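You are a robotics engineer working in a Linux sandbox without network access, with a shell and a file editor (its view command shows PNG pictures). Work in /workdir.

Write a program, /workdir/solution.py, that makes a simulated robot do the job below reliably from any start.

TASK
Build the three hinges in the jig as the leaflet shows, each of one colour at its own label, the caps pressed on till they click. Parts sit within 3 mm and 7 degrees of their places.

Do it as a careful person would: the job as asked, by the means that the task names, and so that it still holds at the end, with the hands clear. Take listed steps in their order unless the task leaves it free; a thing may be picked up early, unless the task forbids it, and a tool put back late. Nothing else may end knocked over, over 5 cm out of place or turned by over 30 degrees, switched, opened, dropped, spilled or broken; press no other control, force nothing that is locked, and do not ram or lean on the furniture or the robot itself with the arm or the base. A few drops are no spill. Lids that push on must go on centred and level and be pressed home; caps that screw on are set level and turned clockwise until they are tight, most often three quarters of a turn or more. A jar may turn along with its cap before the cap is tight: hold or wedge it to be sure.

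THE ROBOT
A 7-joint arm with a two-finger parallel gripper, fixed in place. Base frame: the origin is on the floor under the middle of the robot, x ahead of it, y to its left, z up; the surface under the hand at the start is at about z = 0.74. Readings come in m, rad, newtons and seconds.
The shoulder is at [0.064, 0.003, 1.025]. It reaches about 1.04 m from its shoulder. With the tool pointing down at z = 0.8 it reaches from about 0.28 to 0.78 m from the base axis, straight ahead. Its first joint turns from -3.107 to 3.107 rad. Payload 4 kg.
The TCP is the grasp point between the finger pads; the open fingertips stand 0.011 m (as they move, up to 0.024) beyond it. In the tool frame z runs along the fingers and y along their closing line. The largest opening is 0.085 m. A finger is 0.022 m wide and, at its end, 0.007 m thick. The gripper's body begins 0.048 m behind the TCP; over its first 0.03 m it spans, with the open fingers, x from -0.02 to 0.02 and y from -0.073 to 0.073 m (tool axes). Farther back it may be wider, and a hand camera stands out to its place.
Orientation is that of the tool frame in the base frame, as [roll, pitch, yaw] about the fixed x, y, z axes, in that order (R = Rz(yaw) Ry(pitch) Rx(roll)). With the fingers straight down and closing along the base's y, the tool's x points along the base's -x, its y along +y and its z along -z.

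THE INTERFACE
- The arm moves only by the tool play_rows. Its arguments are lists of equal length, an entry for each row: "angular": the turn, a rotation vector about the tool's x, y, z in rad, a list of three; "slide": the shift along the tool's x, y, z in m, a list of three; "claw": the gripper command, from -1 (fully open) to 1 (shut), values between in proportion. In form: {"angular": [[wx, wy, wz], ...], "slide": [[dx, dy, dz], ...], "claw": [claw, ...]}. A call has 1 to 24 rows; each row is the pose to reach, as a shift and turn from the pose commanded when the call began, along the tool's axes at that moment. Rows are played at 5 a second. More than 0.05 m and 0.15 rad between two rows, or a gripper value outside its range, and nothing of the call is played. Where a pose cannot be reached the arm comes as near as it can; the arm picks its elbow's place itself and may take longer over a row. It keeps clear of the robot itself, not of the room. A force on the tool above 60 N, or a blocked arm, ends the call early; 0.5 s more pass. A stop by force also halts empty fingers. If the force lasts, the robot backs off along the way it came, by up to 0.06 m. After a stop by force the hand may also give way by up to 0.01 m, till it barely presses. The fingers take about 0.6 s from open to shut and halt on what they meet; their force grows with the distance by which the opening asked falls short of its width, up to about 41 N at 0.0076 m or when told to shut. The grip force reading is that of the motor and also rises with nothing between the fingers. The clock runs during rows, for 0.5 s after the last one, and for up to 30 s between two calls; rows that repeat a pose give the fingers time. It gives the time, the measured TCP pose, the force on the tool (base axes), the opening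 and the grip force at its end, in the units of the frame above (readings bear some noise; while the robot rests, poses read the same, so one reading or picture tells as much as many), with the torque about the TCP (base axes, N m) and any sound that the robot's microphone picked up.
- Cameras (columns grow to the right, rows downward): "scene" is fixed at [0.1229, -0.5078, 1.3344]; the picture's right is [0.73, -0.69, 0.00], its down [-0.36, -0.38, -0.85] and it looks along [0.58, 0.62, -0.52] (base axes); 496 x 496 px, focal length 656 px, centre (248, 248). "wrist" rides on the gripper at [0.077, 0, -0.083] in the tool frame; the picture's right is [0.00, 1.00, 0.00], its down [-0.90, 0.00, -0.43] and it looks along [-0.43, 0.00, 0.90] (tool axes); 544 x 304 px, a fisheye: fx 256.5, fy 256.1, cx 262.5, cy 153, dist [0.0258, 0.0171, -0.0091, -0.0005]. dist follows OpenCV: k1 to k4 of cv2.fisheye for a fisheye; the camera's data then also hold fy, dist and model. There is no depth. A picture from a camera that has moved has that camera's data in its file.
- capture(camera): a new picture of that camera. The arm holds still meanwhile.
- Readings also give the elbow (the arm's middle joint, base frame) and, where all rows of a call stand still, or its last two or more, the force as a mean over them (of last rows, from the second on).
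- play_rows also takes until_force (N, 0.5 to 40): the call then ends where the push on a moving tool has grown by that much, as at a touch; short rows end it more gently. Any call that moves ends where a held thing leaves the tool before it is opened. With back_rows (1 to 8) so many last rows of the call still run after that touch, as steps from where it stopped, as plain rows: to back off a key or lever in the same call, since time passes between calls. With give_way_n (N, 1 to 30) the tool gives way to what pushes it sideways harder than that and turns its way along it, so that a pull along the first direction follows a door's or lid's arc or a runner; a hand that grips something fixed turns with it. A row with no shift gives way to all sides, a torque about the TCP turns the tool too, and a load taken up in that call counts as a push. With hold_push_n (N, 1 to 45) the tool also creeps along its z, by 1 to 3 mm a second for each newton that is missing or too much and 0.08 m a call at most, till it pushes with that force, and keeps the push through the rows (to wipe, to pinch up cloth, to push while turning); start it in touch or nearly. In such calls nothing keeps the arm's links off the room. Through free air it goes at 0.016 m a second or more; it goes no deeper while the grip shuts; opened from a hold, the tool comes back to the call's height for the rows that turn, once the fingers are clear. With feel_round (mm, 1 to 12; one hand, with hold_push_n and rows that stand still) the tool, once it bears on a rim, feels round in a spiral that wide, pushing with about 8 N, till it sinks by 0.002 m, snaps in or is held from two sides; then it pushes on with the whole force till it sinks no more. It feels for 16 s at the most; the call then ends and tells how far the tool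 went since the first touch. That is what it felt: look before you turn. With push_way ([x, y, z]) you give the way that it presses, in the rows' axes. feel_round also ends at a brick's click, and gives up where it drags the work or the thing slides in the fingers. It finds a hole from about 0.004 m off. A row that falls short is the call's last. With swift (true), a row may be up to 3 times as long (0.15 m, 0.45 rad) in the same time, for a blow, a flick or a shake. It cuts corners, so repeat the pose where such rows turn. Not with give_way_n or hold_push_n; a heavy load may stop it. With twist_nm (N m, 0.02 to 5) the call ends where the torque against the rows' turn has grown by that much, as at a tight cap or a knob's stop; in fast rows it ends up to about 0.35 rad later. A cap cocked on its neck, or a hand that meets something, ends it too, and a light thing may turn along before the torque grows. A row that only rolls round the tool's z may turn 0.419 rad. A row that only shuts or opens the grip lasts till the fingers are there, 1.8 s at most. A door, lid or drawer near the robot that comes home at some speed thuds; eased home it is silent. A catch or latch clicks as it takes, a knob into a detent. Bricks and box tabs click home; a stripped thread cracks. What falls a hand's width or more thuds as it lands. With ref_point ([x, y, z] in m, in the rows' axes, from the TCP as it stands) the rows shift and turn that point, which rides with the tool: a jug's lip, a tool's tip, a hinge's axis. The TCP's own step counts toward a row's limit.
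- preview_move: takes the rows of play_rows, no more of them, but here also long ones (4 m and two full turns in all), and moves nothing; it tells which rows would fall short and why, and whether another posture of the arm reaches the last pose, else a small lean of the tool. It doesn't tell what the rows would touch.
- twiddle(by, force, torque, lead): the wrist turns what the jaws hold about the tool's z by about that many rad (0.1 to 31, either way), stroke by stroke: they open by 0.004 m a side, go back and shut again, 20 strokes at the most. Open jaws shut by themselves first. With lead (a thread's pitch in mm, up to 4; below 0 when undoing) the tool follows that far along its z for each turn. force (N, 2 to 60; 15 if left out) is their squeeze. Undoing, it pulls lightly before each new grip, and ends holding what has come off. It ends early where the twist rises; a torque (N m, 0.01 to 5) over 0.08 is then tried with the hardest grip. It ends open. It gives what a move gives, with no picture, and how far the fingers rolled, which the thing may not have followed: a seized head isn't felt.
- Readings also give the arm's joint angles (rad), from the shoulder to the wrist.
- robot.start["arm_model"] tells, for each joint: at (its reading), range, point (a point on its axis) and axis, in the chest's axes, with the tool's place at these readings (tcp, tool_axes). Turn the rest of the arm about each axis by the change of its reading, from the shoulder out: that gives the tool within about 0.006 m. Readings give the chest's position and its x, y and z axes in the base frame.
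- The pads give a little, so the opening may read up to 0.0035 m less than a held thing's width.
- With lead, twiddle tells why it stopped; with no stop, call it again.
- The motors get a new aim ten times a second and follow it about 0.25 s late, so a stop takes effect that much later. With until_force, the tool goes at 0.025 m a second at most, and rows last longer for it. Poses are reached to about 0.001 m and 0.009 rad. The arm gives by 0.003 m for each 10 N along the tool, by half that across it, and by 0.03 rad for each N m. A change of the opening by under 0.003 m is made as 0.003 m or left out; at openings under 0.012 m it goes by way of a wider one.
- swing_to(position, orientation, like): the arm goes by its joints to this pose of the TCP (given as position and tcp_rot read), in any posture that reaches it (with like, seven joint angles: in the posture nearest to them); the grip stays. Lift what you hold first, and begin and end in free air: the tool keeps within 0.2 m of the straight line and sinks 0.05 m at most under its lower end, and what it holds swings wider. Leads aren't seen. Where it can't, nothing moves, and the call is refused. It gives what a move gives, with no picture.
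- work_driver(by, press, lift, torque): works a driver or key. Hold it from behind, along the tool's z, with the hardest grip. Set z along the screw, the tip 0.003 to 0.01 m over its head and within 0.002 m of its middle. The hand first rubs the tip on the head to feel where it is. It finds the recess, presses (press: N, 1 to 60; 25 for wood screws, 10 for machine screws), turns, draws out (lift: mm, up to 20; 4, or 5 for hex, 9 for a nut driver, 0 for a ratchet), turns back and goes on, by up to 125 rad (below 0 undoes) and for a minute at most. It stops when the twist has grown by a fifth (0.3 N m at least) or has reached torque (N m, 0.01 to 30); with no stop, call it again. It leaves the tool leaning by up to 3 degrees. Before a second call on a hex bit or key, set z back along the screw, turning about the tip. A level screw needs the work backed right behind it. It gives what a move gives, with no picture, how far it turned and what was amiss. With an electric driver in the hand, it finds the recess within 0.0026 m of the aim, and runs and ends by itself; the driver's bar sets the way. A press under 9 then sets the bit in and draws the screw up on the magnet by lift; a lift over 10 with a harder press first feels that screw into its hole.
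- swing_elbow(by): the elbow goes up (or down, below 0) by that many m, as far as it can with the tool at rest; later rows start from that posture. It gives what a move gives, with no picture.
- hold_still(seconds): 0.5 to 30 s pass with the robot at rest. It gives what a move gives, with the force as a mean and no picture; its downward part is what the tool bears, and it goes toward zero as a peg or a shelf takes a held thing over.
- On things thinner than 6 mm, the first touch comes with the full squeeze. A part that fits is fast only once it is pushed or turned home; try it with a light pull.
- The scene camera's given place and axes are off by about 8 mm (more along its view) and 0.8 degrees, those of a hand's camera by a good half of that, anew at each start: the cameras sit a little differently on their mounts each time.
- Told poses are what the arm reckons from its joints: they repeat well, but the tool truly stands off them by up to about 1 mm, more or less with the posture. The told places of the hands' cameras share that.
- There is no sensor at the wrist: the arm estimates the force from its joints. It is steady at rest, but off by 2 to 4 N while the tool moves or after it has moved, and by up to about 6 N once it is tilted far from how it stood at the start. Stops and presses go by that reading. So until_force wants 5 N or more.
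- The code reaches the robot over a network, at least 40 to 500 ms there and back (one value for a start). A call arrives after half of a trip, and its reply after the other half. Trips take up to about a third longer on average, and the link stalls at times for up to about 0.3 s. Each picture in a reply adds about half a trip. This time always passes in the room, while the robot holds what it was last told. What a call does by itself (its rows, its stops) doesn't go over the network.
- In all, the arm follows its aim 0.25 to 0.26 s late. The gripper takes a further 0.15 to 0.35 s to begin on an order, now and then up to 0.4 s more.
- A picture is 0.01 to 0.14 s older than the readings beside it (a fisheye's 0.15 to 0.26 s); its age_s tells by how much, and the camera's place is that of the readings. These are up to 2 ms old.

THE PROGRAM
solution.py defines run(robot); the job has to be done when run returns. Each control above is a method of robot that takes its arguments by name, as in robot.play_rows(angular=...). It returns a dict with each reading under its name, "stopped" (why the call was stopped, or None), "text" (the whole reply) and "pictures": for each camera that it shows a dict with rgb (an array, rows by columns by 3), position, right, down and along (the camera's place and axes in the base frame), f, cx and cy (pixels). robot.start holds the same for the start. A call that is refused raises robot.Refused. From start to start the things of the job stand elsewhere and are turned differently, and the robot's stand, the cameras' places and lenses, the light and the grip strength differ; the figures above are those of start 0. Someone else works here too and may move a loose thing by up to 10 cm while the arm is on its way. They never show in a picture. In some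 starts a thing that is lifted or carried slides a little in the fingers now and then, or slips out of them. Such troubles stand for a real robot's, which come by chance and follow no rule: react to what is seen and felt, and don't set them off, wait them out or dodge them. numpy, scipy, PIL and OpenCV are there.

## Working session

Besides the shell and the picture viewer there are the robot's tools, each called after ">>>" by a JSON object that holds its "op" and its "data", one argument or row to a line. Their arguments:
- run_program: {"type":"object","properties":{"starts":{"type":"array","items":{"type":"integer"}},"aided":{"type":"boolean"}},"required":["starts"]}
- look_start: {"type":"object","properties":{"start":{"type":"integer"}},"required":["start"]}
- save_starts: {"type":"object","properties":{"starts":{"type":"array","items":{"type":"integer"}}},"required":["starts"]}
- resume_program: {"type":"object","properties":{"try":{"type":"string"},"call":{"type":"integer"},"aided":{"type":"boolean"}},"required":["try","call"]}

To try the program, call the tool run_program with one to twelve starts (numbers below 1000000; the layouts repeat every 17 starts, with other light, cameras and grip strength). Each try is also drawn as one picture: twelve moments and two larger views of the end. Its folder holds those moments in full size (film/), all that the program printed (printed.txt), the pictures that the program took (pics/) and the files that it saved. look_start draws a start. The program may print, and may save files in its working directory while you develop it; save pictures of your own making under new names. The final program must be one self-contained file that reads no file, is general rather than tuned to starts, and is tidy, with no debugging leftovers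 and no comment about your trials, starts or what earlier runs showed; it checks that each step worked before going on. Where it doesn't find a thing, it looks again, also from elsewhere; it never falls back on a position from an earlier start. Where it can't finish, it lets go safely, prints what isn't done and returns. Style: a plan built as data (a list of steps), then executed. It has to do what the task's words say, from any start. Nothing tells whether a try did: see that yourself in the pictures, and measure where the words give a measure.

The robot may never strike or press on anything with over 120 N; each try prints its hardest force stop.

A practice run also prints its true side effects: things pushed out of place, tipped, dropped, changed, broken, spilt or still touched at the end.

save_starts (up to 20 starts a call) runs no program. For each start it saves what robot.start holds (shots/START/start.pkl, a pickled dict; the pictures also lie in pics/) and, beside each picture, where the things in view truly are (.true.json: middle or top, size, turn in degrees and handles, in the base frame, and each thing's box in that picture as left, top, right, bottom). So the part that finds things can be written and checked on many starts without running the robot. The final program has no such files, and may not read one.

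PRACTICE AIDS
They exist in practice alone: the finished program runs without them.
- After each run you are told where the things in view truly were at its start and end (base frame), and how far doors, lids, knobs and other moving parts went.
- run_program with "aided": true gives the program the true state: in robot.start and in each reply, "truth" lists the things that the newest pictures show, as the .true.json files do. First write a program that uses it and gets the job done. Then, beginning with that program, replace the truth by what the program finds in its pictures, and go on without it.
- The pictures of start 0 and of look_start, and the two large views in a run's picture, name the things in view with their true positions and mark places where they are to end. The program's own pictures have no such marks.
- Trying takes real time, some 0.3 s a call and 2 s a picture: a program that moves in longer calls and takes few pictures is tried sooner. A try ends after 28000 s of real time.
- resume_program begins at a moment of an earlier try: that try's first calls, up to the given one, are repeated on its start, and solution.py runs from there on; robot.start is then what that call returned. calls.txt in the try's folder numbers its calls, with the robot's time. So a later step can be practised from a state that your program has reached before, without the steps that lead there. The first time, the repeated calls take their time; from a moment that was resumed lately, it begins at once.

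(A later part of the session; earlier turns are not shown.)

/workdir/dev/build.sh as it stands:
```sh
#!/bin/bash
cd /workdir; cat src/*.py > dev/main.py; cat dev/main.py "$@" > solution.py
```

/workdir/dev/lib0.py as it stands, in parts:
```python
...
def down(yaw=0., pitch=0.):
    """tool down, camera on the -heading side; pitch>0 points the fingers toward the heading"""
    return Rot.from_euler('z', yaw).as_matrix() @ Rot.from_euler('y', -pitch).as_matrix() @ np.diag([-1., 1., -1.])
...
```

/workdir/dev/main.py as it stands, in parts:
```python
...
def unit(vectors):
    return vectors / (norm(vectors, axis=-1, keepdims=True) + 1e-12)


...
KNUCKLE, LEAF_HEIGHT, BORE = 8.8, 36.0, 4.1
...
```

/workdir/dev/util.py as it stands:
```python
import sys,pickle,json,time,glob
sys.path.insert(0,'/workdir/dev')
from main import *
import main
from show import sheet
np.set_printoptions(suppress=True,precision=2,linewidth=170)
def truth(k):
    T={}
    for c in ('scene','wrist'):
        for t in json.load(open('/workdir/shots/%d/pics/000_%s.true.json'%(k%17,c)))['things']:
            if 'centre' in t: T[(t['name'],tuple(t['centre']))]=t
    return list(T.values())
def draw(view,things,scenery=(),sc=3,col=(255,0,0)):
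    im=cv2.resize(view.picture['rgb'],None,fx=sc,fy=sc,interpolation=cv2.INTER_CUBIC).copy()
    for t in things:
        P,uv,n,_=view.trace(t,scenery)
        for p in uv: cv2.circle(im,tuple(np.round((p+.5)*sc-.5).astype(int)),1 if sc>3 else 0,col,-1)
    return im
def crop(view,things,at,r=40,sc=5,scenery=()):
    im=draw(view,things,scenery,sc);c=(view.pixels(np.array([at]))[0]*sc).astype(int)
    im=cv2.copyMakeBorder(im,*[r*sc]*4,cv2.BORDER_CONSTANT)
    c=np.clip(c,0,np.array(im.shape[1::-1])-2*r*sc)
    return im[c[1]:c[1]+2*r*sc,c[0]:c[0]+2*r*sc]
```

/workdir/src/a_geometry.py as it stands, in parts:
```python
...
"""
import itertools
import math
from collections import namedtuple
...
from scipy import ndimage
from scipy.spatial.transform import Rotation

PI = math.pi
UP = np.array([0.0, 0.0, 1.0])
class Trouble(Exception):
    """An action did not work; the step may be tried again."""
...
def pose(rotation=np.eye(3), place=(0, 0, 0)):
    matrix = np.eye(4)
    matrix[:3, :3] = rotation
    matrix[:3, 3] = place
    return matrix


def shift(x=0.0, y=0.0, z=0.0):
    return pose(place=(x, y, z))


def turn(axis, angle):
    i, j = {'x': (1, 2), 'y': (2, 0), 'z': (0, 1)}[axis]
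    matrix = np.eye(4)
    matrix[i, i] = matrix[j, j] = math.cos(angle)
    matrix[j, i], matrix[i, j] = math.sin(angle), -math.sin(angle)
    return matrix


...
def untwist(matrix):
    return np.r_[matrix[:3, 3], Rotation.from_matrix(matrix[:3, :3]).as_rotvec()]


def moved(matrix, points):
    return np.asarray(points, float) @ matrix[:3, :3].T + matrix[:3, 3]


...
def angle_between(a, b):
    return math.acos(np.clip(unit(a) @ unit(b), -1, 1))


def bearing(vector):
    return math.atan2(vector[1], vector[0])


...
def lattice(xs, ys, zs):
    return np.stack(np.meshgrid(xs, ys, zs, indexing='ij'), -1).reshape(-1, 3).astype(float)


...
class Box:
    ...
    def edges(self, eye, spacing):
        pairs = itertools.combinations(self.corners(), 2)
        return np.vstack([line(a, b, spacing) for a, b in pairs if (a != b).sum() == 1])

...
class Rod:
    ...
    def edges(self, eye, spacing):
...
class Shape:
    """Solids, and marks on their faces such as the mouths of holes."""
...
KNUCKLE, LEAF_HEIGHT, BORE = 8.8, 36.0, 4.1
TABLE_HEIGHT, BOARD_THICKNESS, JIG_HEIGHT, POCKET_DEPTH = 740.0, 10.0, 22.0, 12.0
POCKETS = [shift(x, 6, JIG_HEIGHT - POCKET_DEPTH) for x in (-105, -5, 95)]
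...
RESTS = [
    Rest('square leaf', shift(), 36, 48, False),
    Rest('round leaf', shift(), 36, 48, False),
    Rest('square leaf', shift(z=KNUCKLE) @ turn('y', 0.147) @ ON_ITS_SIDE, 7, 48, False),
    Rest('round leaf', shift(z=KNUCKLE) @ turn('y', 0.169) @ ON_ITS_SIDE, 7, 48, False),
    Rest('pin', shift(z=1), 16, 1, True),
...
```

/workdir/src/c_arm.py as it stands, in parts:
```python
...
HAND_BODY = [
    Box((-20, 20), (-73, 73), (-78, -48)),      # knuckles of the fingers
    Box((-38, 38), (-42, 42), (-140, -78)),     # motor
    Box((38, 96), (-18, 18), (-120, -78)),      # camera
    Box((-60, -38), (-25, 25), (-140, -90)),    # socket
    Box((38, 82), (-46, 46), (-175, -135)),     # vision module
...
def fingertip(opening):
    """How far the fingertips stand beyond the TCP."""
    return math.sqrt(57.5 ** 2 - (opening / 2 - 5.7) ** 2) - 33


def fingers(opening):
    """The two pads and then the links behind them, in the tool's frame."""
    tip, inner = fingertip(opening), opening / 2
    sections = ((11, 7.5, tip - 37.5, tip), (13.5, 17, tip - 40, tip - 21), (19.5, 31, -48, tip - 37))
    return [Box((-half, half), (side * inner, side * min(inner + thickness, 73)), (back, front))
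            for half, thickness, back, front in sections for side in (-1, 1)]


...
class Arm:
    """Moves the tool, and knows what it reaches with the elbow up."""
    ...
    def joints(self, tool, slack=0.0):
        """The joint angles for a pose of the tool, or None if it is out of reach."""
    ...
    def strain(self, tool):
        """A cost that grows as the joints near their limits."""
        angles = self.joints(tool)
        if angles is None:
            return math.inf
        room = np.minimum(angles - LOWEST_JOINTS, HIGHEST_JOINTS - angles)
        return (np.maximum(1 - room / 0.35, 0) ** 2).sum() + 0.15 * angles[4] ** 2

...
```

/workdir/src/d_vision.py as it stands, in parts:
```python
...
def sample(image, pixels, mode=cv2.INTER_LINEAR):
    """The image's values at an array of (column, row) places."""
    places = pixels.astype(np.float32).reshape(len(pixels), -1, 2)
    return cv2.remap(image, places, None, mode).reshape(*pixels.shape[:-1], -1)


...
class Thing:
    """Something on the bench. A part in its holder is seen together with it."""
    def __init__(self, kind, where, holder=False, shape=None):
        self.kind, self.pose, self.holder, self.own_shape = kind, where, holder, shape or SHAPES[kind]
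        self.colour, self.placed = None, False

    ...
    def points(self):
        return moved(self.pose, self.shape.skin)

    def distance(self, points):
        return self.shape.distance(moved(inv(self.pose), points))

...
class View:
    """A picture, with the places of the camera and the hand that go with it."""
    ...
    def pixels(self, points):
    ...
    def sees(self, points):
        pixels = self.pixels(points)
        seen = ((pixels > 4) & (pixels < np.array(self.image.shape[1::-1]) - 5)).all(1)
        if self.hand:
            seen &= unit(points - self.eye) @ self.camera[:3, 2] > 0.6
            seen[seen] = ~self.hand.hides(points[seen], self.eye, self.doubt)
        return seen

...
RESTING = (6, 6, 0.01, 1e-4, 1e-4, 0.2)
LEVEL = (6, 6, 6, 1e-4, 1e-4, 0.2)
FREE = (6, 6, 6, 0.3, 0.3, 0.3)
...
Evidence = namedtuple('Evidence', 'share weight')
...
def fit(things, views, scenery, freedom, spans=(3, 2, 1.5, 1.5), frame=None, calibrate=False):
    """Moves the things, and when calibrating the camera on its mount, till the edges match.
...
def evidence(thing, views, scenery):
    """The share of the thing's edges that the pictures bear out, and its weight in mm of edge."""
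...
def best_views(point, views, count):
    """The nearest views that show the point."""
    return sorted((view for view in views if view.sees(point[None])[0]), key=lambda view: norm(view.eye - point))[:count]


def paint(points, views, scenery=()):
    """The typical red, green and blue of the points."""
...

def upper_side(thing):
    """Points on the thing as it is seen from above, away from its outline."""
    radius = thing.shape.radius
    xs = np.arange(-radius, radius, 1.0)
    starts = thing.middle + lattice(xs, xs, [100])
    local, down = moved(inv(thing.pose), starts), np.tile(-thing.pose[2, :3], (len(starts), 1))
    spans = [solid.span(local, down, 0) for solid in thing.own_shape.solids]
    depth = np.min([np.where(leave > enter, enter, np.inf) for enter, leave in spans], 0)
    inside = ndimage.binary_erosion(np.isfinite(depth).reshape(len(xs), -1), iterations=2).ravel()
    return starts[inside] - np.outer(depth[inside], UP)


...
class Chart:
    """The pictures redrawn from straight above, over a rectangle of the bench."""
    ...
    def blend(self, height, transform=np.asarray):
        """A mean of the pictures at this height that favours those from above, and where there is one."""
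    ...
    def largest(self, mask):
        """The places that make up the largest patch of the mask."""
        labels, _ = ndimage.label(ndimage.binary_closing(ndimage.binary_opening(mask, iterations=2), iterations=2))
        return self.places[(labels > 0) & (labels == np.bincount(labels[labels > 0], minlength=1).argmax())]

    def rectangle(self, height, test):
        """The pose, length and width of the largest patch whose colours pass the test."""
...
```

```bash
cd /workdir; cat > src/e_bench.py <<'EOF'


# ---------------------------------------------------------------- the bench

HINGES = range(len(POCKETS))
COLOURED = ('square leaf', 'round leaf', 'cap')
# The share of its edges that has to show. Shiny caps mirror the board and show few.
LEAST_SHARE = {'square leaf': 0.33, 'round leaf': 0.33, 'pin': 0.33, 'washer': 0.4, 'cap': 0.2, 'cap holder': 0.5}
LEAFLET_LEAN = turn('x', -0.47)
CLUTTER_HEIGHT = 35.0


def is_blue(red, green, blue):
    return (blue > 1.5 * red + 5) & (blue > 1.25 * green)


def is_green(red, green, blue):
    return (green > 1.3 * red + 5) & (green > 1.1 * blue)


def is_upright(thing):
    return thing.pose[2, 2] > math.cos(0.05)


def overlap(a, b):
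    apart = norm(a.middle - b.middle)
    return apart < a.shape.radius + b.shape.radius and (
        apart < 11 or (a.distance(b.points()) < -0.3).mean() + (b.distance(a.points()) < -0.3).mean() > 0.04)


class Bench:
    """What is known of the things on the table."""

    def __init__(self):
        self.board = self.jig = self.leaflet = None
        self.parts, self.holders, self.labels, self.clutter = [], [], [], np.zeros((0, 3))

    @property
    def slabs(self):
        return [slab for slab in (self.board, self.jig) if slab]

    @property
    def scenery(self):
        return self.slabs[1:] + self.holders + self.parts

    @property
    def floors(self):
        """The heights of the table, the board and the jig."""
        return self.board.pose[2, 3] + np.array([-BOARD_THICKNESS, 0, JIG_HEIGHT])

    def floor(self, points):
        """The height of the floor under each of the points."""
        over = [(abs(moved(inv(slab.pose), points)[:, :2]) < slab.shape.bounds.high[:2]).all(1) for slab in self.slabs]
        return self.floors[np.sum(over, 0)]

    def chart(self, views, margin, spacing):
        return Chart(views, self.board.pose, *self.board.shape.bounds.high[:2] + margin, spacing)

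    def find_board(self, chart):
        """The board's frame has x along it and y away from the robot."""
        height = self.jig.pose[2, 3] if self.jig else TABLE_HEIGHT + BOARD_THICKNESS
        where, length, width = chart.rectangle(height, is_blue)
        if width < 100:
            raise Trouble('the board is not in sight')
        if where[:2, 1] @ where[:2, 3] < 0:
            where = where @ turn('z', PI)
        slab = Box((-length / 2, length / 2), (-width / 2, width / 2), (-BOARD_THICKNESS, 0))
        self.board = Thing('board', where, shape=Shape([slab], spacing=20))
        # Till the leaflet is seen, the hand keeps away from the back of the board.
        self.leaflet = Thing('leaflet', where @ shift(0, width / 2 + 15, -BOARD_THICKNESS) @ LEAFLET_LEAN)

    def spot_jig(self, views):
        """The rough pose of the jig, which may be the wrong way round."""
        where, length, _ = self.chart(views, 20, 2).rectangle(self.floors[2], is_green)
        if not 270 < length < 330:
            raise Trouble('the jig is not in sight')
        return where @ shift(z=-JIG_HEIGHT)

    def find_jig(self, rough, views):
        """Fits the jig and the camera's mount together, and returns the mount."""
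        trials = []
        for yaw in (0, PI):
            jig, trial_views = Thing('jig', rough @ turn('z', yaw)), [copy.copy(view) for view in views]
            mount = fit([jig], trial_views, [], LEVEL, (14, 12, 10, 8, 7, 6, 5, 4, 3, 2, 2, 1.5, 1.5), calibrate=True)
            trials.append((evidence(jig, trial_views, []).share, jig, mount))
        share, jig, mount = max(trials, key=lambda trial: trial[0])
        if share < 0.58:
            raise Trouble('the jig does not show clearly')
        self.jig = jig
        return mount

    def read_labels(self, views):
        swatch = lattice(np.arange(-18, 0, 2), np.arange(-29, -18, 2), [POCKET_DEPTH])
        swatches = [moved(self.jig.pose @ pocket, swatch) for pocket in POCKETS]
        self.labels = [paint(points, best_views(points[0], views, 4)) for points in swatches]

    def find_surroundings(self, views):
        """Finds the leaflet, and marks whatever else stands on the table as clutter."""
        chart = self.chart(views, 150, 3)
        colours, seen = chart.blend(self.floors[0])
        local = moved(inv(self.board.pose), chart.places)
        beside, behind = (local[..., :2] - self.board.shape.bounds.high[:2]).transpose(2, 0, 1)
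        outside = (abs(local[..., :2]) - self.board.shape.bounds.high[:2]).max(2)
        off_board = seen & (outside > 8)
        tint = np.log((colours + 1) / (np.median(colours[off_board & (outside < 50)], 0) + 1))
        bright = off_board & (tint[..., 0] > 0.27)
        odd = ndimage.binary_opening(bright | off_board & (np.ptp(tint, axis=2) > 0.3), iterations=2)
        self.clutter = chart.places[::3, ::3][odd[::3, ::3]] + self.floors[0] * UP

        sheet = chart.largest(bright & (behind > 0) & (behind < 110) & (outside == behind))
        if len(sheet):
            x, y, _ = moved(inv(self.board.pose), sheet).T
            left, right = sheet[(y + 0.12 * x).argmin()], sheet[(y - 0.12 * x).argmin()]
            foot = shift(*(left + right) / 2 + self.floors[0] * UP) @ turn('z', bearing(right - left))
            leaflet = Thing('leaflet', foot @ LEAFLET_LEAN)
            fit([leaflet], views, [], (6, 6, 0.01, 0.03, 1e-4, 0.05), (6, 4, 3, 2, 1.5), foot)
            if norm(right - left) > 300 and angle_between(foot[:3, 0], self.board.pose[:3, 0]) < 0.15:
                self.leaflet = leaflet

    def judge(self, thing, views):
        """The evidence for a thing, less what a longer edge along a lying pin would explain."""
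        found = evidence(thing, views, self.scenery)
        if thing.kind == 'pin' and not is_upright(thing):
            beyond = [Thing('pin', thing.pose @ shift(z=z)) for z in (-50, 50)]
            echo = max(0, *[evidence(other, views, self.scenery).share for other in beyond])
            return Evidence(found.share - echo, found.weight * (1 - echo / max(found.share, 0.1)))
        return found

    def lacks(self, kind):
        return sum(thing.kind == kind for thing in self.parts + self.holders) < len(HINGES)

    def is_vacant(self, thing):
        x, y, _ = moved(inv(self.leaflet.pose), thing.middle)
        on_leaflet = abs(x) < self.leaflet.shape.bounds.high[0] and y > -8
        return not on_leaflet and not any(overlap(thing, other) for other in self.holders + self.parts)

    def guesses(self, chart, rest, floors):
        """Things in this way of resting, at the likeliest places of the chart."""
        for floor in floors:
            shape = Thing(rest.kind, rest.pose, rest.holder).shape
            matches = sorted(chart.matches(shape, rest.pose, floor, rest.level, rest.turns), key=lambda m: -m[0])
            things = (Thing(rest.kind, where, rest.holder) for score, where in matches if score > 0.35)
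            yield from itertools.islice((thing for thing in things if self.is_vacant(thing)
                                         and (self.floor(thing.points()) == floor).mean() > 0.3), 14)

    def accept(self, things, views):
        """Takes the best attested things as found, as long as their kind is lacking."""
        verdicts = [(self.judge(thing, best_views(thing.middle, views, 4)), thing) for thing in things]
        for (share, _), thing in sorted(verdicts, key=lambda verdict: -verdict[0].weight):
            if share > LEAST_SHARE[thing.kind] and self.lacks(thing.kind) and self.is_vacant(thing):
                thing.paint = paint(upper_side(thing), best_views(thing.middle, views, 4))
                (self.holders if thing.kind.endswith('holder') else self.parts).append(thing)

    def find_parts(self, views, margin):
        """Keeps the parts that still show in their places, and searches for the others."""
        loose = [part for part in self.parts if not part.placed]
        self.parts = [part for part in self.parts if part.placed]
        self.accept(loose, views)

        chart, guesses = self.chart(views, margin, 1.3), []
        for rest in RESTS:
            if self.lacks(rest.kind):
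                guesses += self.guesses(chart, rest, self.floors[1:2] if rest.holder else self.floors)
        for thing in guesses:
            fit([thing], best_views(thing.middle, views, 4), self.scenery, RESTING)
        self.accept(guesses, views)

        leaning = [thing for thing in guesses if self.lacks(thing.kind) and self.is_vacant(thing)
                   and thing.kind in COLOURED and not thing.holder]
        for thing in leaning:
            fit([thing], best_views(thing.middle, views, 4), self.scenery, FREE, (6, 6, 5, 4, 4, 3, 3, 2, 2, 1.5))
        self.accept(leaning, views)
        self.sort_by_colour()

    def sort_by_colour(self):
        """Gives each coloured part the hinge whose label it matches, no two of a kind the same."""
        for kind in COLOURED:
            loose = [part for part in self.parts if part.kind == kind and not part.placed]
            free = set(HINGES) - {part.hinge for part in self.parts if part.kind == kind and part.placed}
            order = min(itertools.permutations(free, len(loose)), key=lambda hinges: sum(
                colour_gap(part.paint, self.labels[hinge]) for part, hinge in zip(loose, hinges)))
            for part, hinge in zip(loose, order):
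                part.hinge = hinge
EOF
python - <<'EOF'
import re
p='/workdir/src/a_geometry.py';s=open(p).read()
s=s.replace("import itertools\n","import copy\nimport itertools\n");open(p,'w').write(s)
p='/workdir/src/d_vision.py';s=open(p).read()
s=s.replace("self.colour, self.placed = None, False","self.paint, self.hinge, self.placed = None, None, False")
s=s.replace('''def upper_side(thing):''','''def colour_gap(a, b):
    """How unlike two colours are; the hue counts for more than the brightness."""
    ratio = np.log(a / b)
    return ratio.mean() ** 2 + (ratio[0] - ratio[2]) ** 2


def upper_side(thing):''')
open(p,'w').write(s)
EOF
bash dev/build.sh; cat > dev/b1.py <<'EOF'
from util import *
def load(k):
    D=pickle.load(open('runs/010_start%d/log.pkl'%k,'rb'))
    V=[View(o['pic'],opening=o['opening'],doubt=6) for o in D['log']];S=V[:10];C=V[10:]
    b=Bench();b.find_board(Chart([View(D['scene'])],shift(400),700,1100,4))
    b.find_board(b.chart(S,140,2))
    M=b.find_jig(b.spot_jig(S),S[2:3]+S[7:8]+C)
    V=[View(o['pic'],M,opening=o['opening'],doubt=2) for o in D['log']]
    b.find_board(b.chart(V[:10],140,2));b.read_labels(V);b.find_surroundings(V[:10])
    return b,V
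if __name__=='__main__':
  for k in map(int,sys.argv[1:]):
    t0=time.time();b,V=load(k);t1=time.time()
    b.find_parts(V,80)
    pickle.dump(b,open('tmp/B%d.pkl'%k,'wb'))
    T=[t for t in truth(k) if 'jig' not in t['name']];cs=np.array([t['centre'] for t in T])*1e3
    print('==',k,k%17,len(b.parts),len(b.holders),'%.0f %.0f s'%(t1-t0,time.time()-t1),'leaflet',untwist(inv(b.board.pose)@b.leaflet.pose)[[0,1,3,5]],len(b.clutter))
    for p in b.parts+b.holders:
        d=norm(cs-moved(p.pose,p.own_shape.middle),axis=1);i=d.argmin();e=b.judge(p,best_views(p.middle,V,4))
        if d[i]>3 or not is_upright(p) or p.kind.split()[0] not in T[i]['name']: print('  ',p.kind,p.hinge,p.holder,'d%.1f'%d[i],T[i]['name'],'tilt',T[i]['tilt'],round(math.degrees(angle_between(p.pose[:3,2],UP))),'e%.2f'%e.share)
    print('   gaps',max(colour_gap(p.paint,b.labels[p.hinge]) for p in b.parts if p.hinge is not None).round(2),min(colour_gap(p.paint,b.labels[h]) for p in b.parts for h in HINGES if p.hinge is not None and h!=p.hinge).round(2))
EOF
(OMP_NUM_THREADS=1 python dev/b1.py 17 21 22 23 24 25 > tmp/o1 2>&1 &) ; OMP_NUM_THREADS=1 python dev/b1.py 26 28 29 30 31 33 > tmp/o2 2>&1; sleep 10; cat tmp/o1 tmp/o2
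```

```text
== 17 0 15 1 2 29 s leaflet [ 18.98 165.27  -0.51   0.02] 650
   cap 1 False d0.3 hinge cap tilt 94 90 e0.45
   cap holder None False d23.0 hinge cap tilt 94 0 e0.79
   gaps 0.34 0.54
== 21 4 15 1 1 29 s leaflet [-55.79 172.05  -0.48  -0.03] 615
   round leaf 0 False d1.0 round hinge leaf tilt 90 90 e0.49
   cap 1 False d1.1 hinge cap tilt 94 90 e0.40
   cap holder None False d43.1 hinge cap tilt 0 0 e0.66
   gaps 0.26 1.15
== 22 5 15 1 1 27 s leaflet [  4.62 168.09  -0.54  -0.02] 621
   square leaf 1 False d0.9 square hinge leaf tilt 90 90 e0.69
   cap holder None False d43.8 hinge cap tilt 0 0 e0.80
   gaps 0.35 0.92
== 23 6 15 0 1 29 s leaflet [ 17.83 169.32  -0.43   0.02] 690
   round leaf 0 False d1.6 round hinge leaf tilt 90 90 e0.58
   gaps 0.38 0.41
== 24 7 15 1 1 29 s leaflet [ 47.95 173.63  -0.52   0.01] 749
   square leaf 1 False d0.8 square hinge leaf tilt 90 90 e0.63
   cap 1 False d0.2 hinge cap tilt 94 90 e0.23
   cap holder None False d41.4 hinge cap tilt 94 0 e0.72
   gaps 0.31 0.52
== 25 8 15 0 1 27 s leaflet [ 39.48 171.15  -0.45   0.01] 851
   gaps 0.38 0.33
== 26 9 15 0 2 31 s leaflet [ 19.21 162.48  -0.47  -0.01] 736
   gaps 0.22 0.61
== 28 11 15 0 1 28 s leaflet [  1.89 165.87  -0.48  -0.  ] 729
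   gaps 0.31 0.74
== 29 12 15 0 1 29 s leaflet [  9.28 171.54  -0.56   0.03] 645
   gaps 0.25 1.02
== 30 13 15 0 1 33 s leaflet [ -9.04 167.57  -0.5    0.04] 731
   square leaf 0 False d48.1 round hinge leaf tilt 0 9 e0.49
   gaps 1.36 0.26
== 31 14 15 1 1 28 s leaflet [ 17.57 168.37  -0.56   0.03] 696
   cap 1 False d0.8 hinge cap tilt 94 90 e0.23
   cap holder None False d43.6 hinge cap tilt 0 0 e0.65
   gaps 0.25 0.76
== 33 16 15 1 1 29 s leaflet [ -3.98 174.56  -0.45   0.02] 754
   square leaf 1 False d4.9 square hinge leaf tilt 92 90 e0.41
   cap 1 False d1.0 hinge cap tilt 94 90 e0.37
   cap holder None False d43.0 hinge cap tilt 0 0 e0.76
   gaps 0.17 0.85
```

```bash
cd /workdir; cat > dev/b2.py <<'EOF'
from b1 import *
k=30
_,V=load(k);b=pickle.load(open('tmp/B%d.pkl'%k,'rb'))
for t in truth(k):
    if 'leaf' in t['name']: print(t['name'],t['centre'],t['tilt'])
for p in b.parts:
    if 'leaf' in p.kind: print(p.kind,p.hinge,p.middle,p.paint)
c=np.array([508,159,765.])
vs=best_views(c,V,6)
sheet([crop(v,b.parts,c,60,4) for v in vs],3,1,'tmp/a.png')
EOF
python dev/b2.py
```

```text
square hinge leaf [0.673, 0.204, 0.768] 0
round hinge leaf [0.785, -0.365, 0.768] 0
square hinge leaf [0.508, 0.159, 0.765] 17
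round hinge leaf [0.708, -0.412, 0.768] 0
square hinge leaf [0.764, 0.221, 0.768] 0
round hinge leaf [0.563, -0.406, 0.768] 0
square leaf 2 [764.09 220.51 768.37] [45.54 47.78 50.32]
round leaf 1 [ 708.64 -413.21  768.38] [186.22 153.97  72.71]
round leaf 2 [ 563.15 -407.52  768.37] [80.64 81.72 83.55]
round leaf 0 [ 784.6  -366.19  768.37] [172.3  173.67 175.03]
square leaf 1 [672.99 204.37 768.37] [128.55 130.27 133.56]
square leaf 0 [ 518.55 -392.21  755.79] [146.56 153.47 161.82]
```

View /workdir/tmp/a.png

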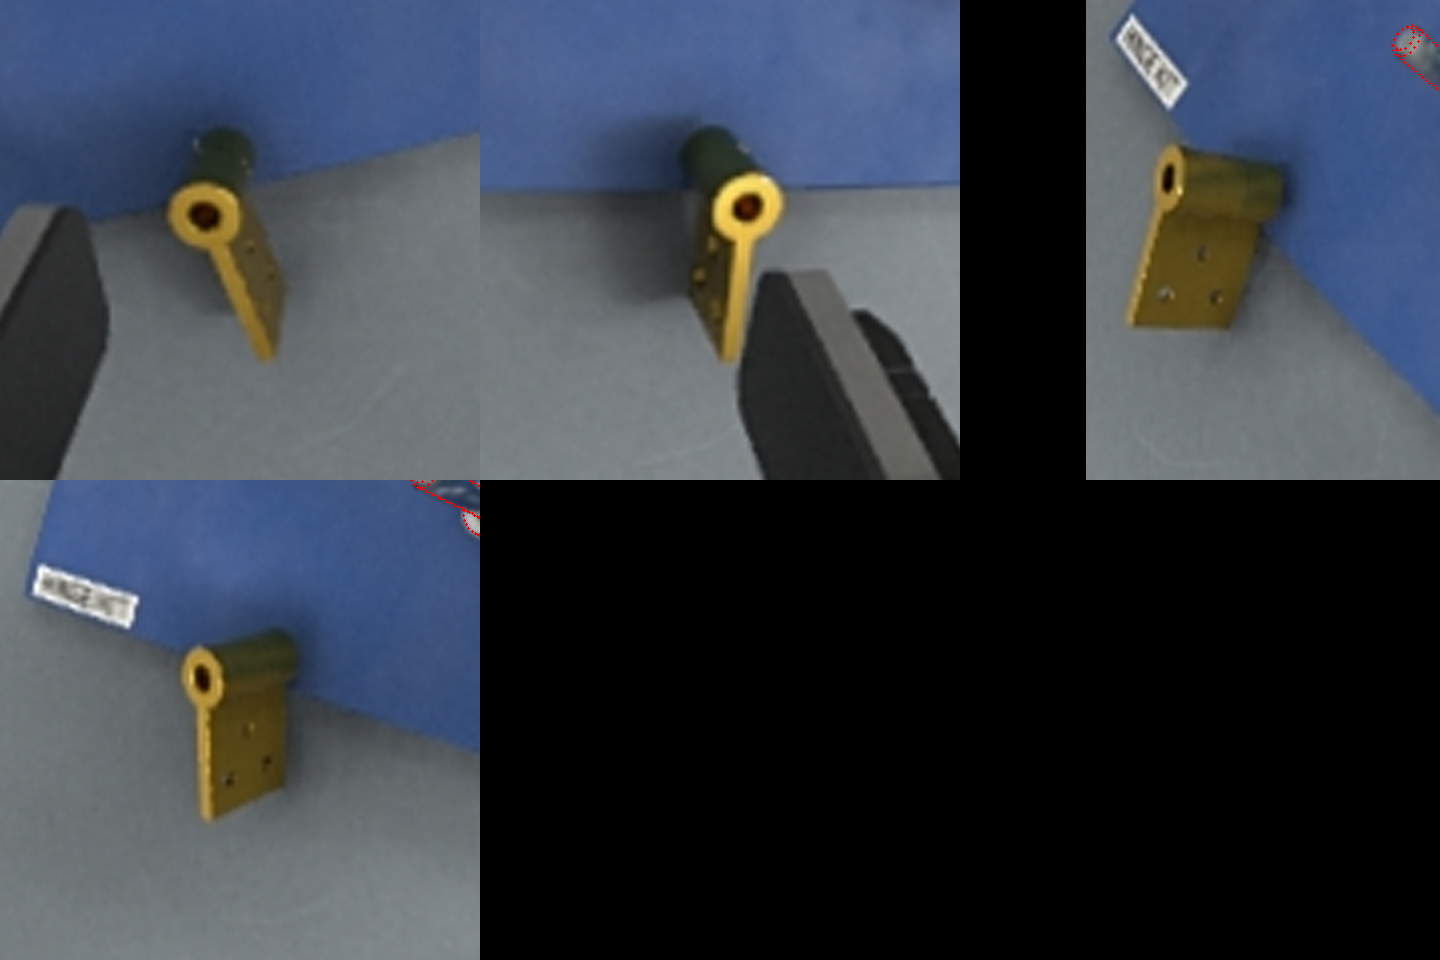

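```bash
cd /workdir; python - <<'EOF'
p='/workdir/src/e_bench.py';s=open(p).read()
i=s.index("    def accept(self, things, views):")
s=s[:i]+'''    def match_labels(self, kind):
        """Gives the loose parts of a kind the hinges whose labels they match, if they all match one."""
        loose = [part for part in self.parts if part.kind == kind and not part.placed]
        free = set(HINGES) - {part.hinge for part in self.parts if part.kind == kind and part.placed}
        gaps = {hinges: [colour_gap(part.paint, self.labels[hinge]) for part, hinge in zip(loose, hinges)]
                for hinges in itertools.permutations(free, len(loose))}
        best = min(gaps, key=lambda hinges: sum(gaps[hinges]))
        if max(gaps[best]) > 0.8:
            return False
        for part, hinge in zip(loose, best):
            part.hinge = hinge
        return True

    def accept(self, things, views):
        """Takes the best attested things as found, as long as their kind is lacking."""
        verdicts = []
        for thing in things:
            share, weight = self.judge(thing, best_views(thing.middle, views, 4))
            if share > LEAST_SHARE[thing.kind]:
                verdicts.append((weight - 20 * sum(norm(thing.middle - place) < 15 for place in self.misses), thing))
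        for _, thing in sorted(verdicts, key=lambda verdict: -verdict[0]):
            if self.lacks(thing.kind) and self.is_vacant(thing):
                thing.paint = paint(upper_side(thing), best_views(thing.middle, views, 4))
                group = self.holders if thing.kind.endswith('holder') else self.parts
                group.append(thing)
                if is_blue(*thing.paint) or is_green(*thing.paint) or (
                        thing.kind in COLOURED and not self.match_labels(thing.kind)):
                    group.pop()

    def find_parts(self, views, margin):
        """Keeps the parts that still show in their places, and searches for the others."""
        loose = [part for part in self.parts if not part.placed]
        self.parts = [part for part in self.parts if part.placed]
        self.accept(loose, views)

        chart, guesses = self.chart(views, margin, 1.3), []
        for rest in RESTS:
            if self.lacks(rest.kind):
                guesses += self.guesses(chart, rest, self.floors[1:2] if rest.holder else self.floors)
        for thing in guesses:
            fit([thing], best_views(thing.middle, views, 4), self.scenery, RESTING)
        self.accept(guesses, views)

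        # A leaf may lean on an edge or on another part.
        top = shift(12, 0, LEAF_HEIGHT)
        leaning = [Thing(thing.kind, thing.pose @ top @ turn('y', lean) @ inv(top))
                   for thing in guesses if thing.kind in LEAVES and self.lacks(thing.kind) and self.is_vacant(thing)
                   for lean in ((-0.28, 0, 0.28) if is_upright(thing) else (0,))]
        for thing in leaning:
            fit([thing], best_views(thing.middle, views, 4), self.scenery, FREE, (7, 6, 5, 4, 4, 3, 3, 2, 1.5))
        self.accept(leaning, views)
'''
s=s.replace("COLOURED = ('square leaf', 'round leaf', 'cap')","LEAVES = ('square leaf', 'round leaf')\nCOLOURED = LEAVES + ('cap',)")
s=s.replace("        self.parts, self.holders, self.labels, self.clutter = [], [], [], np.zeros((0, 3))\n",
"        self.parts, self.holders, self.labels, self.clutter = [], [], [], np.zeros((0, 3))\n        self.misses = []    # places where a part was expected, but a close look showed none\n")
open(p,'w').write(s)
EOF
bash dev/build.sh; (OMP_NUM_THREADS=1 python dev/b1.py 24 31 > tmp/o1 2>&1 &) ; OMP_NUM_THREADS=1 python dev/b1.py 30 > tmp/o2 2>&1; sleep 10; cat tmp/o1 tmp/o2
```

```text
== 30 13 15 0 2 41 s leaflet [ -9.04 167.57  -0.5    0.04] 731
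   square leaf 1 False d0.5 square hinge leaf tilt 17 17 e0.67
   gaps 0.64 0.58
```

```bash
cd /workdir; cat tmp/o1; cat > dev/b3.py <<'EOF'
from b1 import *
R={}
for k in (17,21,22,23,24,25,26,28,29,30,31,33):
    _,V=load(k);b=pickle.load(open('tmp/B%d.pkl'%k,'rb'))
    for p in b.parts:
        if p.hinge is None: continue
        P=upper_side(p);cs=[]
        for v in best_views(p.middle,V,4):
            q=P[v.sees(P)]
            if len(q): cs.append(sample(v.image,v.pixels(q)))
        cs=np.vstack(cs)
        for pc in (50,65,80):
            c=np.percentile(cs,pc,0)+1;r=np.log(c/b.labels[p.hinge])
            R.setdefault((pc,p.hinge),[]).append((r.mean(),r[0]-r[2],colour_gap(c,b.labels[p.hinge]),min(colour_gap(c,b.labels[h]) for h in HINGES if h!=p.hinge)))
for key in sorted(R): print(key,np.min(R[key],0),np.max(R[key],0))
EOF
python dev/b3.py
```

```text
== 24 7 15 1 2 32 s leaflet [ 47.95 173.63  -0.52   0.01] 749
   square leaf 1 False d0.8 square hinge leaf tilt 90 90 e0.63
   cap 1 False d0.2 hinge cap tilt 94 90 e0.23
   cap holder None False d41.4 hinge cap tilt 94 0 e0.72
   gaps 0.31 0.52
== 31 14 15 1 2 31 s leaflet [ 17.57 168.37  -0.56   0.03] 696
   cap 1 False d0.8 hinge cap tilt 94 90 e0.23
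   cap holder None False d43.6 hinge cap tilt 0 0 e0.65
   gaps 0.25 0.76
(50, 0) [-0.55 -0.08  0.01  0.33] [-0.1   0.03  0.31  1.78]
(50, 1) [-0.67 -0.56  0.02  0.52] [-0.03  0.12  0.64  2.04]
(50, 2) [-0.5  -0.14  0.    0.84] [0.59 0.03 0.35 2.75]
(65, 0) [-0.44 -0.05  0.    0.38] [-0.03  0.02  0.2   1.84]
(65, 1) [-0.49 -0.7   0.01  0.28] [0.14 0.05 0.5  1.77]
(65, 2) [-0.45 -0.17  0.    0.61] [0.74 0.03 0.55 2.43]
(80, 0) [-0.41 -0.05  0.    0.42] [0.18 0.03 0.17 1.96]
(80, 1) [-0.28 -0.87  0.    0.14] [ 0.44 -0.02  0.94  1.49]
(80, 2) [-0.41 -0.2   0.01  0.42] [0.87 0.02 0.76 2.26]
```

```bash
cd /workdir; sed -i 's/if max(gaps\[best\]) > 0.8:/if max(gaps[best]) > 1.0:/' src/e_bench.py
cat > src/f_planner.py <<'EOF'


# ---------------------------------------------------------------- planning

GAPE = 14.0         # how much wider than a part the fingers open
HOVER = 55.0        # how high above a grasp the hand stops to look
SET_DOWN_COST = 3.0

# A pinch closes along the y axis of its frame, which is given in the part's frame.
Pinch = namedtuple('Pinch', 'frame width cost')
# A grip is the tool's pose in the part's frame.
Grasp = namedtuple('Grasp', 'grip width cost')
# A place is where a part is let go: how deep it goes in, and into or onto which host.
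Place = namedtuple('Place', 'pose depth host', defaults=(0.0, None))
Move = namedtuple('Move', 'cost grasp start place', defaults=(None, None, None))


def leaf_pinches(tip, height, slope):
    """Across the knuckle; from end to end; and lengthwise, for a leaf that stands or lies on either face."""
    middle, length, lengthwise = (tip - KNUCKLE) / 2, tip + KNUCKLE, turn('z', PI / 2)
    return ([Pinch(shift(z=27) @ turn('z', skew), 2 * KNUCKLE, abs(skew)) for skew in (0, -0.24, 0.24, -0.48, 0.48)]
            + [Pinch(shift(5, 0, LEAF_HEIGHT / 2) @ turn('x', PI / 2), LEAF_HEIGHT, 0.5),
               Pinch(shift(middle, 0, height) @ lengthwise, length, 1.0)]
            + [Pinch(turn('z', face * slope) @ shift(middle, -face * 4.8, height) @ lengthwise, length, 1.5)
               for face in (-1, 1)])


PINCHES = {
    'square leaf': leaf_pinches(44.8, 27, 0.147),
    'round leaf': leaf_pinches(39.7, 18, 0.169),
    'pin': [Pinch(shift(z=44), 7.8, 0)],
    'washer': [Pinch(shift(z=3.5), 17.6, 0)],
    'cap': [Pinch(shift(z=13.8), 17.5, 0)],
}


@functools.cache
def hand_boxes(opening):
    """The hand as arrays of low and high corners, all corners, and the margin that each box keeps."""
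    boxes = fingers(opening) + HAND_BODY
    margins = np.array([0, 0] + [1.5] * 4 + [4.0] * len(HAND_BODY))
    return (np.array([box.low for box in boxes]), np.array([box.high for box in boxes]),
            np.vstack([box.corners() for box in boxes]), margins)


def hand_gaps(points, opening):
    """How far points, in the tool's frame, stay outside the hand and its margins."""
    lows, highs, _, margins = hand_boxes(round(opening, 1))
    excess = np.maximum(lows - points[:, None], points[:, None] - highs)
    return (norm(np.maximum(excess, 0), axis=2) + np.minimum(excess.max(2), 0) - margins).min(1)


@functools.cache
def grasps_of(kind):
    """Every pinch from every side, with the part deep in the pads or near a corner of them."""
    return [Grasp(pinch.frame @ turn('y', angle) @ turn('z', flip) @ shift(aside, 0, depth - fingertip(pinch.width)),
                  pinch.width, pinch.cost + 2.5 / depth + 2 / (11 - abs(aside)))
            for pinch, angle, flip, depth, aside in itertools.product(
                PINCHES[kind], np.linspace(0, 2 * PI, 44, endpoint=False), (0, PI), (2.5, 4.5, 7, 10), (0, -4, 4, -8, 8))]


def end_over_end(thing):
    middle = shift(z=thing.own_shape.middle[2])
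    return thing.pose @ middle @ turn('x', PI) @ inv(middle)


def yaws(where, count):
    return [where @ turn('z', yaw) for yaw in np.linspace(0, 2 * PI, count, endpoint=False)]


class Space:
    """The room that the hand has on the bench, leaving out the part that it handles."""

    def __init__(self, bench, handled=None):
        self.bench = bench
        clouds = [(moved(slab.pose, slab.shape.bounds.edges(None, 4)[:, :3]), 0.5) for slab in bench.slabs]
        clouds += [(thing.points(), 0.7 if thing.placed else 2.5) for thing in bench.parts if thing is not handled]
        clouds += [(holder.points(), 0.7) for holder in bench.holders]
        if handled and handled.holder:
            clouds.append((Thing(handled.kind + ' holder', handled.pose).points(), 0.7))
        clutter = bench.clutter
        for part in bench.parts:
            clutter = clutter[norm((clutter - part.middle)[:, :2], axis=1) > part.shape.radius + 25]
        clouds += [(bench.leaflet.points(), 8.0), (clutter + CLUTTER_HEIGHT * UP, 8.0), (clutter + 15 * UP, 8.0)]
        self.points = np.vstack([points for points, _ in clouds])
        self.halos = np.concatenate([np.full(len(points), halo) for points, halo in clouds])

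    def crowding(self, tool, opening):
        """0 where the hand is well clear, up to 1 where it only just fits, and infinite where it does not."""
        _, _, corners, margins = hand_boxes(round(opening, 1))
        corners = moved(tool, corners)
        if (corners[:, 2] - np.repeat(margins, 8) < self.bench.floor(corners) - 0.4).any():
            return math.inf
        points = moved(inv(tool), self.points)
        near = (abs(points[:, 0] - 18) < 98) & (abs(points[:, 1]) < 93) & (points[:, 2] < 45)
        gaps = hand_gaps(points[near], opening) - self.halos[near]
        if gaps.min(initial=1) < 0:
            return math.inf
        return 1 - gaps[self.halos[near] > 1].min(initial=10) / 10

    def lets_pass(self, tool, opening, load=None):
        """Whether the hand, with some play, and the thing that it carries are clear of everything."""
        if load:
            points = load.points()
            near = norm(self.points - load.middle, axis=1) < load.shape.radius + 20
            if (points[:, 2] < self.bench.floor(points) + 8).any() or (load.distance(self.points[near]) < 8).any():
                return False
        return self.crowding(tool, opening) < 0.7 and self.crowding(shift(z=-10) @ tool, opening) < math.inf

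    def free_spots(self, near, count):
        """Level spots with much room around them, at an easy reach."""
        length, width, _ = self.bench.board.shape.bounds.high
        spots = moved(self.bench.board.pose, lattice(np.arange(-length, length, 20), np.arange(-width - 110, width, 20), [0]))
        spots[:, 2] = self.bench.floor(spots)
        tree = KDTree(self.points[:, :2])
        room, tall_room = tree.query(spots[:, :2])[0], KDTree(self.points[self.halos > 0.6, :2]).query(spots[:, :2])[0]
        costs = (abs(norm(spots[:, :2], axis=1) - 520) + 0.1 * norm(spots - near, axis=1) - np.minimum(tall_room, 150)
                 + 1e3 * (room < 45) + 1e3 * (spots[:, 2] > self.bench.floors[1]))
        chosen = []
        for spot in spots[costs.argsort()]:
            if all(norm(spot - other) > 90 for other in chosen):
                chosen.append(spot)
        return [shift(*spot) for spot in chosen[:count]]


class Station:
    """The ways to hold a part at one of some places, worked out as they are asked for."""

    def __init__(self, planner, places, care=1.0):
        self.planner, self.places, self.known = planner, places, {}
        upward = np.einsum('pi,gij->gpj', [place.pose[2] for place in places], planner.grips)
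        pitch, roll = np.arccos(np.clip(-upward[..., 2], -1, 1)), abs(upward[..., 1])
        self.bounds = np.where((pitch < 1.1) & (roll < 0.35), care * pitch ** 2 + 20 * roll ** 2, math.inf)

    def best(self, index):
        """The least cost of a grasp here, and the place for it."""
        if index not in self.known:
            self.known[index] = self.work_out(self.planner.grasps[index], self.bounds[index])
        return self.known[index]

    def work_out(self, grasp, bounds):
        arm, space = self.planner.arm, self.planner.space
        options = [(bound + arm.strain(place.pose @ grasp.grip), place)
                   for bound, place in zip(bounds, self.places) if bound < math.inf]
        best = math.inf, None
        for cost, place in sorted(options, key=lambda option: option[0]):
            tool, wide = place.pose @ grasp.grip, grasp.width + GAPE
            for lift, opening in ((0, grasp.width), (0, wide), (HOVER / 2, wide), (HOVER, wide)):
                if cost < best[0]:
                    cost += space.crowding(shift(z=lift) @ tool, opening) / 2
            if cost < best[0] and arm.joints(shift(z=HOVER) @ tool) is not None:
                best = cost, place
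        return best


class Planner:
    """Finds the next move of a part: to its seat, or else to where it can be gripped anew."""

    def __init__(self, arm, bench, part):
        self.arm, self.bench, self.part, self.space = arm, bench, part, Space(bench, part)
        self.grasps = grasps_of(part.kind)
        self.grips = np.array([grasp.grip for grasp in self.grasps])
        self.costs = np.array([grasp.cost for grasp in self.grasps])

    def alike(self, place):
        """The places that are the same to the part: a turned part may face any way."""
        return [place._replace(pose=where) for where in yaws(place.pose, 1 if self.part.kind in LEAVES else 24)]

    def fits_in_hand(self, grasp):
        return hand_gaps(moved(inv(grasp.grip), self.part.own_shape.skin), grasp.width + 0.8).min() > 0

    def link(self, start, end, limit=math.inf):
        """The cheapest move from one station to another."""
        leaving, arriving = self.costs + start.bounds.min(1), end.bounds.min(1)
        best = Move(limit)
        for index in (leaving + arriving).argsort():
            if leaving[index] + arriving[index] >= best.cost:
                break
            cost, source = start.best(index)
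            cost += self.costs[index]
            if cost + arriving[index] < best.cost:
                extra, place = end.best(index)
                if cost + extra < best.cost and self.fits_in_hand(self.grasps[index]):
                    best = Move(cost + extra, self.grasps[index], source.pose, place)
        return best

    def set_downs(self):
        """Where the part can be stood up, and where it can be laid down."""
        kind = self.part.kind
        spots = [where for spot in self.space.free_spots(self.part.middle, 2) for where in yaws(spot, 12)]
        stands = [Place(spot) for spot in spots]
        if kind in ('pin', 'cap'):
            stands = [Place(holder.pose, holder.shape.bounds.high[2], holder)
                      for holder in self.bench.holders if holder.kind == kind + ' holder']
        lying = [Thing(kind, spot @ rest.pose) for rest in RESTS for spot in spots
                 if rest.kind == kind and rest.pose[2, 2] < 0.5]
        return stands, [Place(where) for thing in lying for where in (thing.pose, end_over_end(thing))]

    def next_move(self, seat):
        poses = [self.part.pose] + [end_over_end(self.part)] * (self.part.kind == 'pin' and not self.part.holder)
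        start = Station(self, [place for where in poses for place in self.alike(Place(where))])
        onward = Station(self, self.alike(seat), care=4)
        best = self.link(start, onward)
        for count, places in enumerate(self.set_downs(), 1):
            toll = count * SET_DOWN_COST
            for place in places * (best.cost > toll + 1):
                halt = Station(self, self.alike(place))
                first = self.link(start, halt, best.cost - toll)
                second = self.link(halt, onward, best.cost - toll - first.cost) if first.grasp else first
                if second.grasp:
                    best = first._replace(cost=first.cost + second.cost + toll)
            if places:
                onward = Station(self, [other for place in places for other in self.alike(place)])
        if not best.grasp:
            raise Trouble(f'the hand finds no way to take the {self.part.kind}')
        return best
EOF
python - <<'EOF'
p='/workdir/src/a_geometry.py';s=open(p).read()
s=s.replace("import itertools\n","import functools\nimport itertools\n").replace("from scipy.spatial.transform","from scipy.spatial import KDTree\nfrom scipy.spatial.transform");open(p,'w').write(s)
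p='/workdir/src/c_arm.py';s=open(p).read()
s=s.replace("+ 0.15 * angles[4] ** 2","+ 0.15 * angles[4] ** 2 + 0.02 * angles[6] ** 2");open(p,'w').write(s)
EOF
python --version; bash dev/build.sh
cat > dev/p1.py <<'EOF'
from b1 import *
class R:
    def __init__(s,k): s.start=pickle.load(open('shots/%d/start.pkl'%(k%17),'rb'))
SE={'square leaf':(shift(),12),'pin':(shift(z=14),22),'washer':(shift(z=39.5),27.5),'round leaf':(shift(z=41)@turn('z',PI),26),'cap':(shift(z=70.3),6.7)}
def desc(T):
    z=T[:3,2];p=math.degrees(math.atan2(T[2,0],-T[2,2]));return 'r%.0f p%.0f h%.0f'%(norm(T[:2,3]),p,math.degrees(bearing(T[:3,0])))
for k in map(int,sys.argv[1:]):
    b=pickle.load(open('tmp/B%d.pkl'%k,'rb'));a=Arm(R(k));print('==',k,k%17)
    for kind,(S,dep) in SE.items():
        for h in HINGES:
            p=[p for p in b.parts if p.kind==kind and not p.placed and p.hinge in (h,None)][0]
            for n in range(4):
                t0=time.time();seat=Place(b.jig.pose@POCKETS[h]@S,dep,b.jig)
                try: m=Planner(a,b,p).next_move(seat)
                except Trouble as e: print('  FAIL',kind,h,e,p.middle);p.pose=seat.pose;p.placed=True;p.holder=False;break
                fin=m.place.host is b.jig
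                if m.cost>2.2 or not fin or time.time()-t0>3: print('  ',kind,h,'c%.1f g%.1f w%.0f'%(m.cost,m.grasp.cost,m.grasp.width),desc(m.start@m.grasp.grip),'->',desc(m.place.pose@m.grasp.grip),'seat' if fin else 'stand' if m.place.pose[2,2]>.9 else 'bed','%.1fs'%(time.time()-t0))
                if p.holder: b.holders.append(Thing(kind+' holder',p.pose));p.holder=False
                p.pose=m.place.pose
                if fin: p.placed=True;break
                if m.place.host: b.holders.remove(m.place.host);p.holder=True
EOF
(OMP_NUM_THREADS=1 python dev/p1.py 17 21 22 23 24 25 > tmp/o1 2>&1 &) ; OMP_NUM_THREADS=1 timeout 550 python dev/p1.py 26 28 29 30 31 33 > tmp/o2 2>&1; sleep 20; cat tmp/o1 tmp/o2
```

```text
Python 3.13.15
== 17 0
Traceback (most recent call last):
  File "/workdir/dev/p1.py", line 14, in <module>
    try: m=Planner(a,b,p).next_move(seat)
           ~~~~~~~~~~~~~~~~~~~~~~~~^^^^^^
  File "/workdir/dev/main.py", line 1111, in next_move
    for place in places * (best.cost > toll + 1):
                 ~~~~~~~^~~~~~~~~~~~~~~~~~~~~~~~
TypeError: can't multiply sequence by non-int of type 'numpy.bool'
== 26 9
Traceback (most recent call last):
  File "/workdir/dev/p1.py", line 14, in <module>
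    try: m=Planner(a,b,p).next_move(seat)
           ~~~~~~~~~~~~~~~~~~~~~~~~^^^^^^
  File "/workdir/dev/main.py", line 1111, in next_move
    for place in places * (best.cost > toll + 1):
                 ~~~~~~~^~~~~~~~~~~~~~~~~~~~~~~~
TypeError: can't multiply sequence by non-int of type 'numpy.bool'
```

```bash
cd /workdir; python - <<'EOF'
p='/workdir/src/f_planner.py';s=open(p).read()
s=s.replace("""            for place in places * (best.cost > toll + 1):
                halt""","""            if best.cost < toll + 1:
                break
            for place in places:
                halt""");open(p,'w').write(s)
EOF
bash dev/build.sh
(OMP_NUM_THREADS=1 python dev/p1.py 17 21 22 23 24 25 > tmp/o1 2>&1 &) ; OMP_NUM_THREADS=1 timeout 550 python dev/p1.py 26 28 29 30 31 33 > tmp/o2 2>&1; sleep 20; cat tmp/o1 tmp/o2
```

```text
== 17 0
   cap 1 c4.4 g0.8 w18 r597 p57 h-93 -> r708 p-33 h105 seat 0.3s
== 21 4
   square leaf 2 c2.5 g1.4 w54 r738 p16 h-137 -> r784 p16 h-30 seat 0.9s
  FAIL round leaf 0 the hand finds no way to take the round leaf [ 304.63 -858.25  746.52]
   round leaf 1 c4.6 g0.4 w18 r783 p-25 h45 -> r511 p-25 h-90 stand 3.3s
   cap 1 c9.1 g0.5 w18 r719 p8 h-47 -> r524 p8 h-0 bed 4.2s
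   cap 1 c3.5 g0.8 w18 r527 p57 h-180 -> r720 p-33 h-165 seat 0.1s
== 22 5
   square leaf 1 c9.3 g3.2 w54 r539 p-33 h-153 -> r536 p57 h-22 stand 0.5s
   round leaf 0 c3.0 g0.7 w18 r897 p33 h53 -> r753 p33 h-48 seat 0.3s
   round leaf 1 c5.4 g1.3 w18 r825 p-25 h146 -> r550 p-25 h28 stand 2.3s
== 23 6
   round leaf 0 c15.5 g3.2 w48 r817 p25 h4 -> r541 p25 h-30 bed 1.0s
   round leaf 0 c8.2 g3.2 w48 r543 p-41 h-30 -> r536 p49 h-50 stand 0.6s
== 24 7
   square leaf 1 c9.5 g3.2 w54 r551 p-33 h179 -> r537 p57 h-52 stand 0.5s
   cap 1 c3.9 g0.8 w18 r627 p57 h85 -> r696 p-33 h-90 seat 0.2s
== 25 8
   square leaf 2 c2.5 g0.7 w18 r881 p33 h58 -> r658 p33 h71 seat 0.2s
== 26 9
== 28 11
== 29 12
   round leaf 0 c3.4 g2.4 w48 r824 p25 h-68 -> r802 p25 h30 seat 1.0s
== 30 13
   round leaf 0 c3.7 g2.8 w48 r855 p16 h-27 -> r687 p16 h-10 seat 0.6s
== 31 14
   cap 1 c4.9 g1.3 w18 r652 p-49 h121 -> r697 p41 h90 seat 0.4s
== 33 16
   square leaf 1 c8.4 g3.2 w54 r531 p-33 h-73 -> r549 p57 h-52 stand 0.6s
   cap 1 c5.0 g1.3 w18 r591 p49 h-78 -> r673 p-41 h-85 seat 0.4s
```

```bash
cd /workdir; cat > dev/p2.py <<'EOF'
from b1 import *
class R:
    def __init__(s,k): s.start=pickle.load(open('shots/%d/start.pkl'%(k%17),'rb'))
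k=21;_,V=load(k);b=pickle.load(open('tmp/B%d.pkl'%k,'rb'));a=Arm(R(k))
p=[p for p in b.parts if p.kind=='round leaf' and p.hinge==0][0]
print(a.shoulder,a.links,'in leaflet foot frame',untwist(inv(b.leaflet.pose@inv(LEAFLET_LEAN))@p.pose),moved(inv(b.board.pose),p.middle),b.board.shape.bounds.high, 'axis',p.pose[:3,2],'x',p.pose[:3,0],'radial',unit(p.middle-a.shoulder))
vs=best_views(p.middle,V,3)
sheet([crop(v,[p,b.leaflet,b.board],p.middle,110,2) for v in vs],3,1,'tmp/a.png')
P=Planner(a,b,p);st=Station(P,[Place(p.pose)])
from collections import Counter
C=Counter()
for i in np.where(st.bounds[:,0]<inf if (inf:=math.inf) else 0)[0]:
    g=P.grasps[i];T=p.pose@g.grip
    ik=[a.joints(T,s) is not None for s in (0,.2,.35)]
    C[(round(g.width),round(math.degrees(math.atan2(T[2,0],-T[2,2]))),round(math.degrees(bearing(T[:3,0]))),sum(ik),P.space.crowding(T,g.width)<inf)]+=1
print([(k,v) for k,v in sorted(C.items()) if k[3]])
EOF
python dev/p2.py
```

```text
[  60.      0.21 1024.9 ] [np.float64(420.79423803381815), np.float64(314.44923833083647), np.float64(309.5000161550891)] in leaflet foot frame [309.74  13.85   8.88   1.56   0.26  -0.  ] [271.83 161.83  -3.82] [378. 139.   0.] axis [-0.8  0.6  0. ] x [-0.6  -0.79 -0.17] radial [ 0.26 -0.92 -0.3 ]
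[((48, -57, 128, 2, False), 14), ((48, -57, 128, 3, False), 6), ((48, -57, 143, 3, False), 20), ((48, -49, 143, 3, False), 20), ((48, -41, 143, 1, False), 6), ((48, -41, 143, 2, False), 6), ((48, 41, -37, 1, False), 6), ((48, 41, -37, 2, False), 6), ((48, 49, -37, 3, False), 20), ((48, 57, -52, 2, False), 14), ((48, 57, -52, 3, False), 6), ((48, 57, -37, 3, False), 20)]
```

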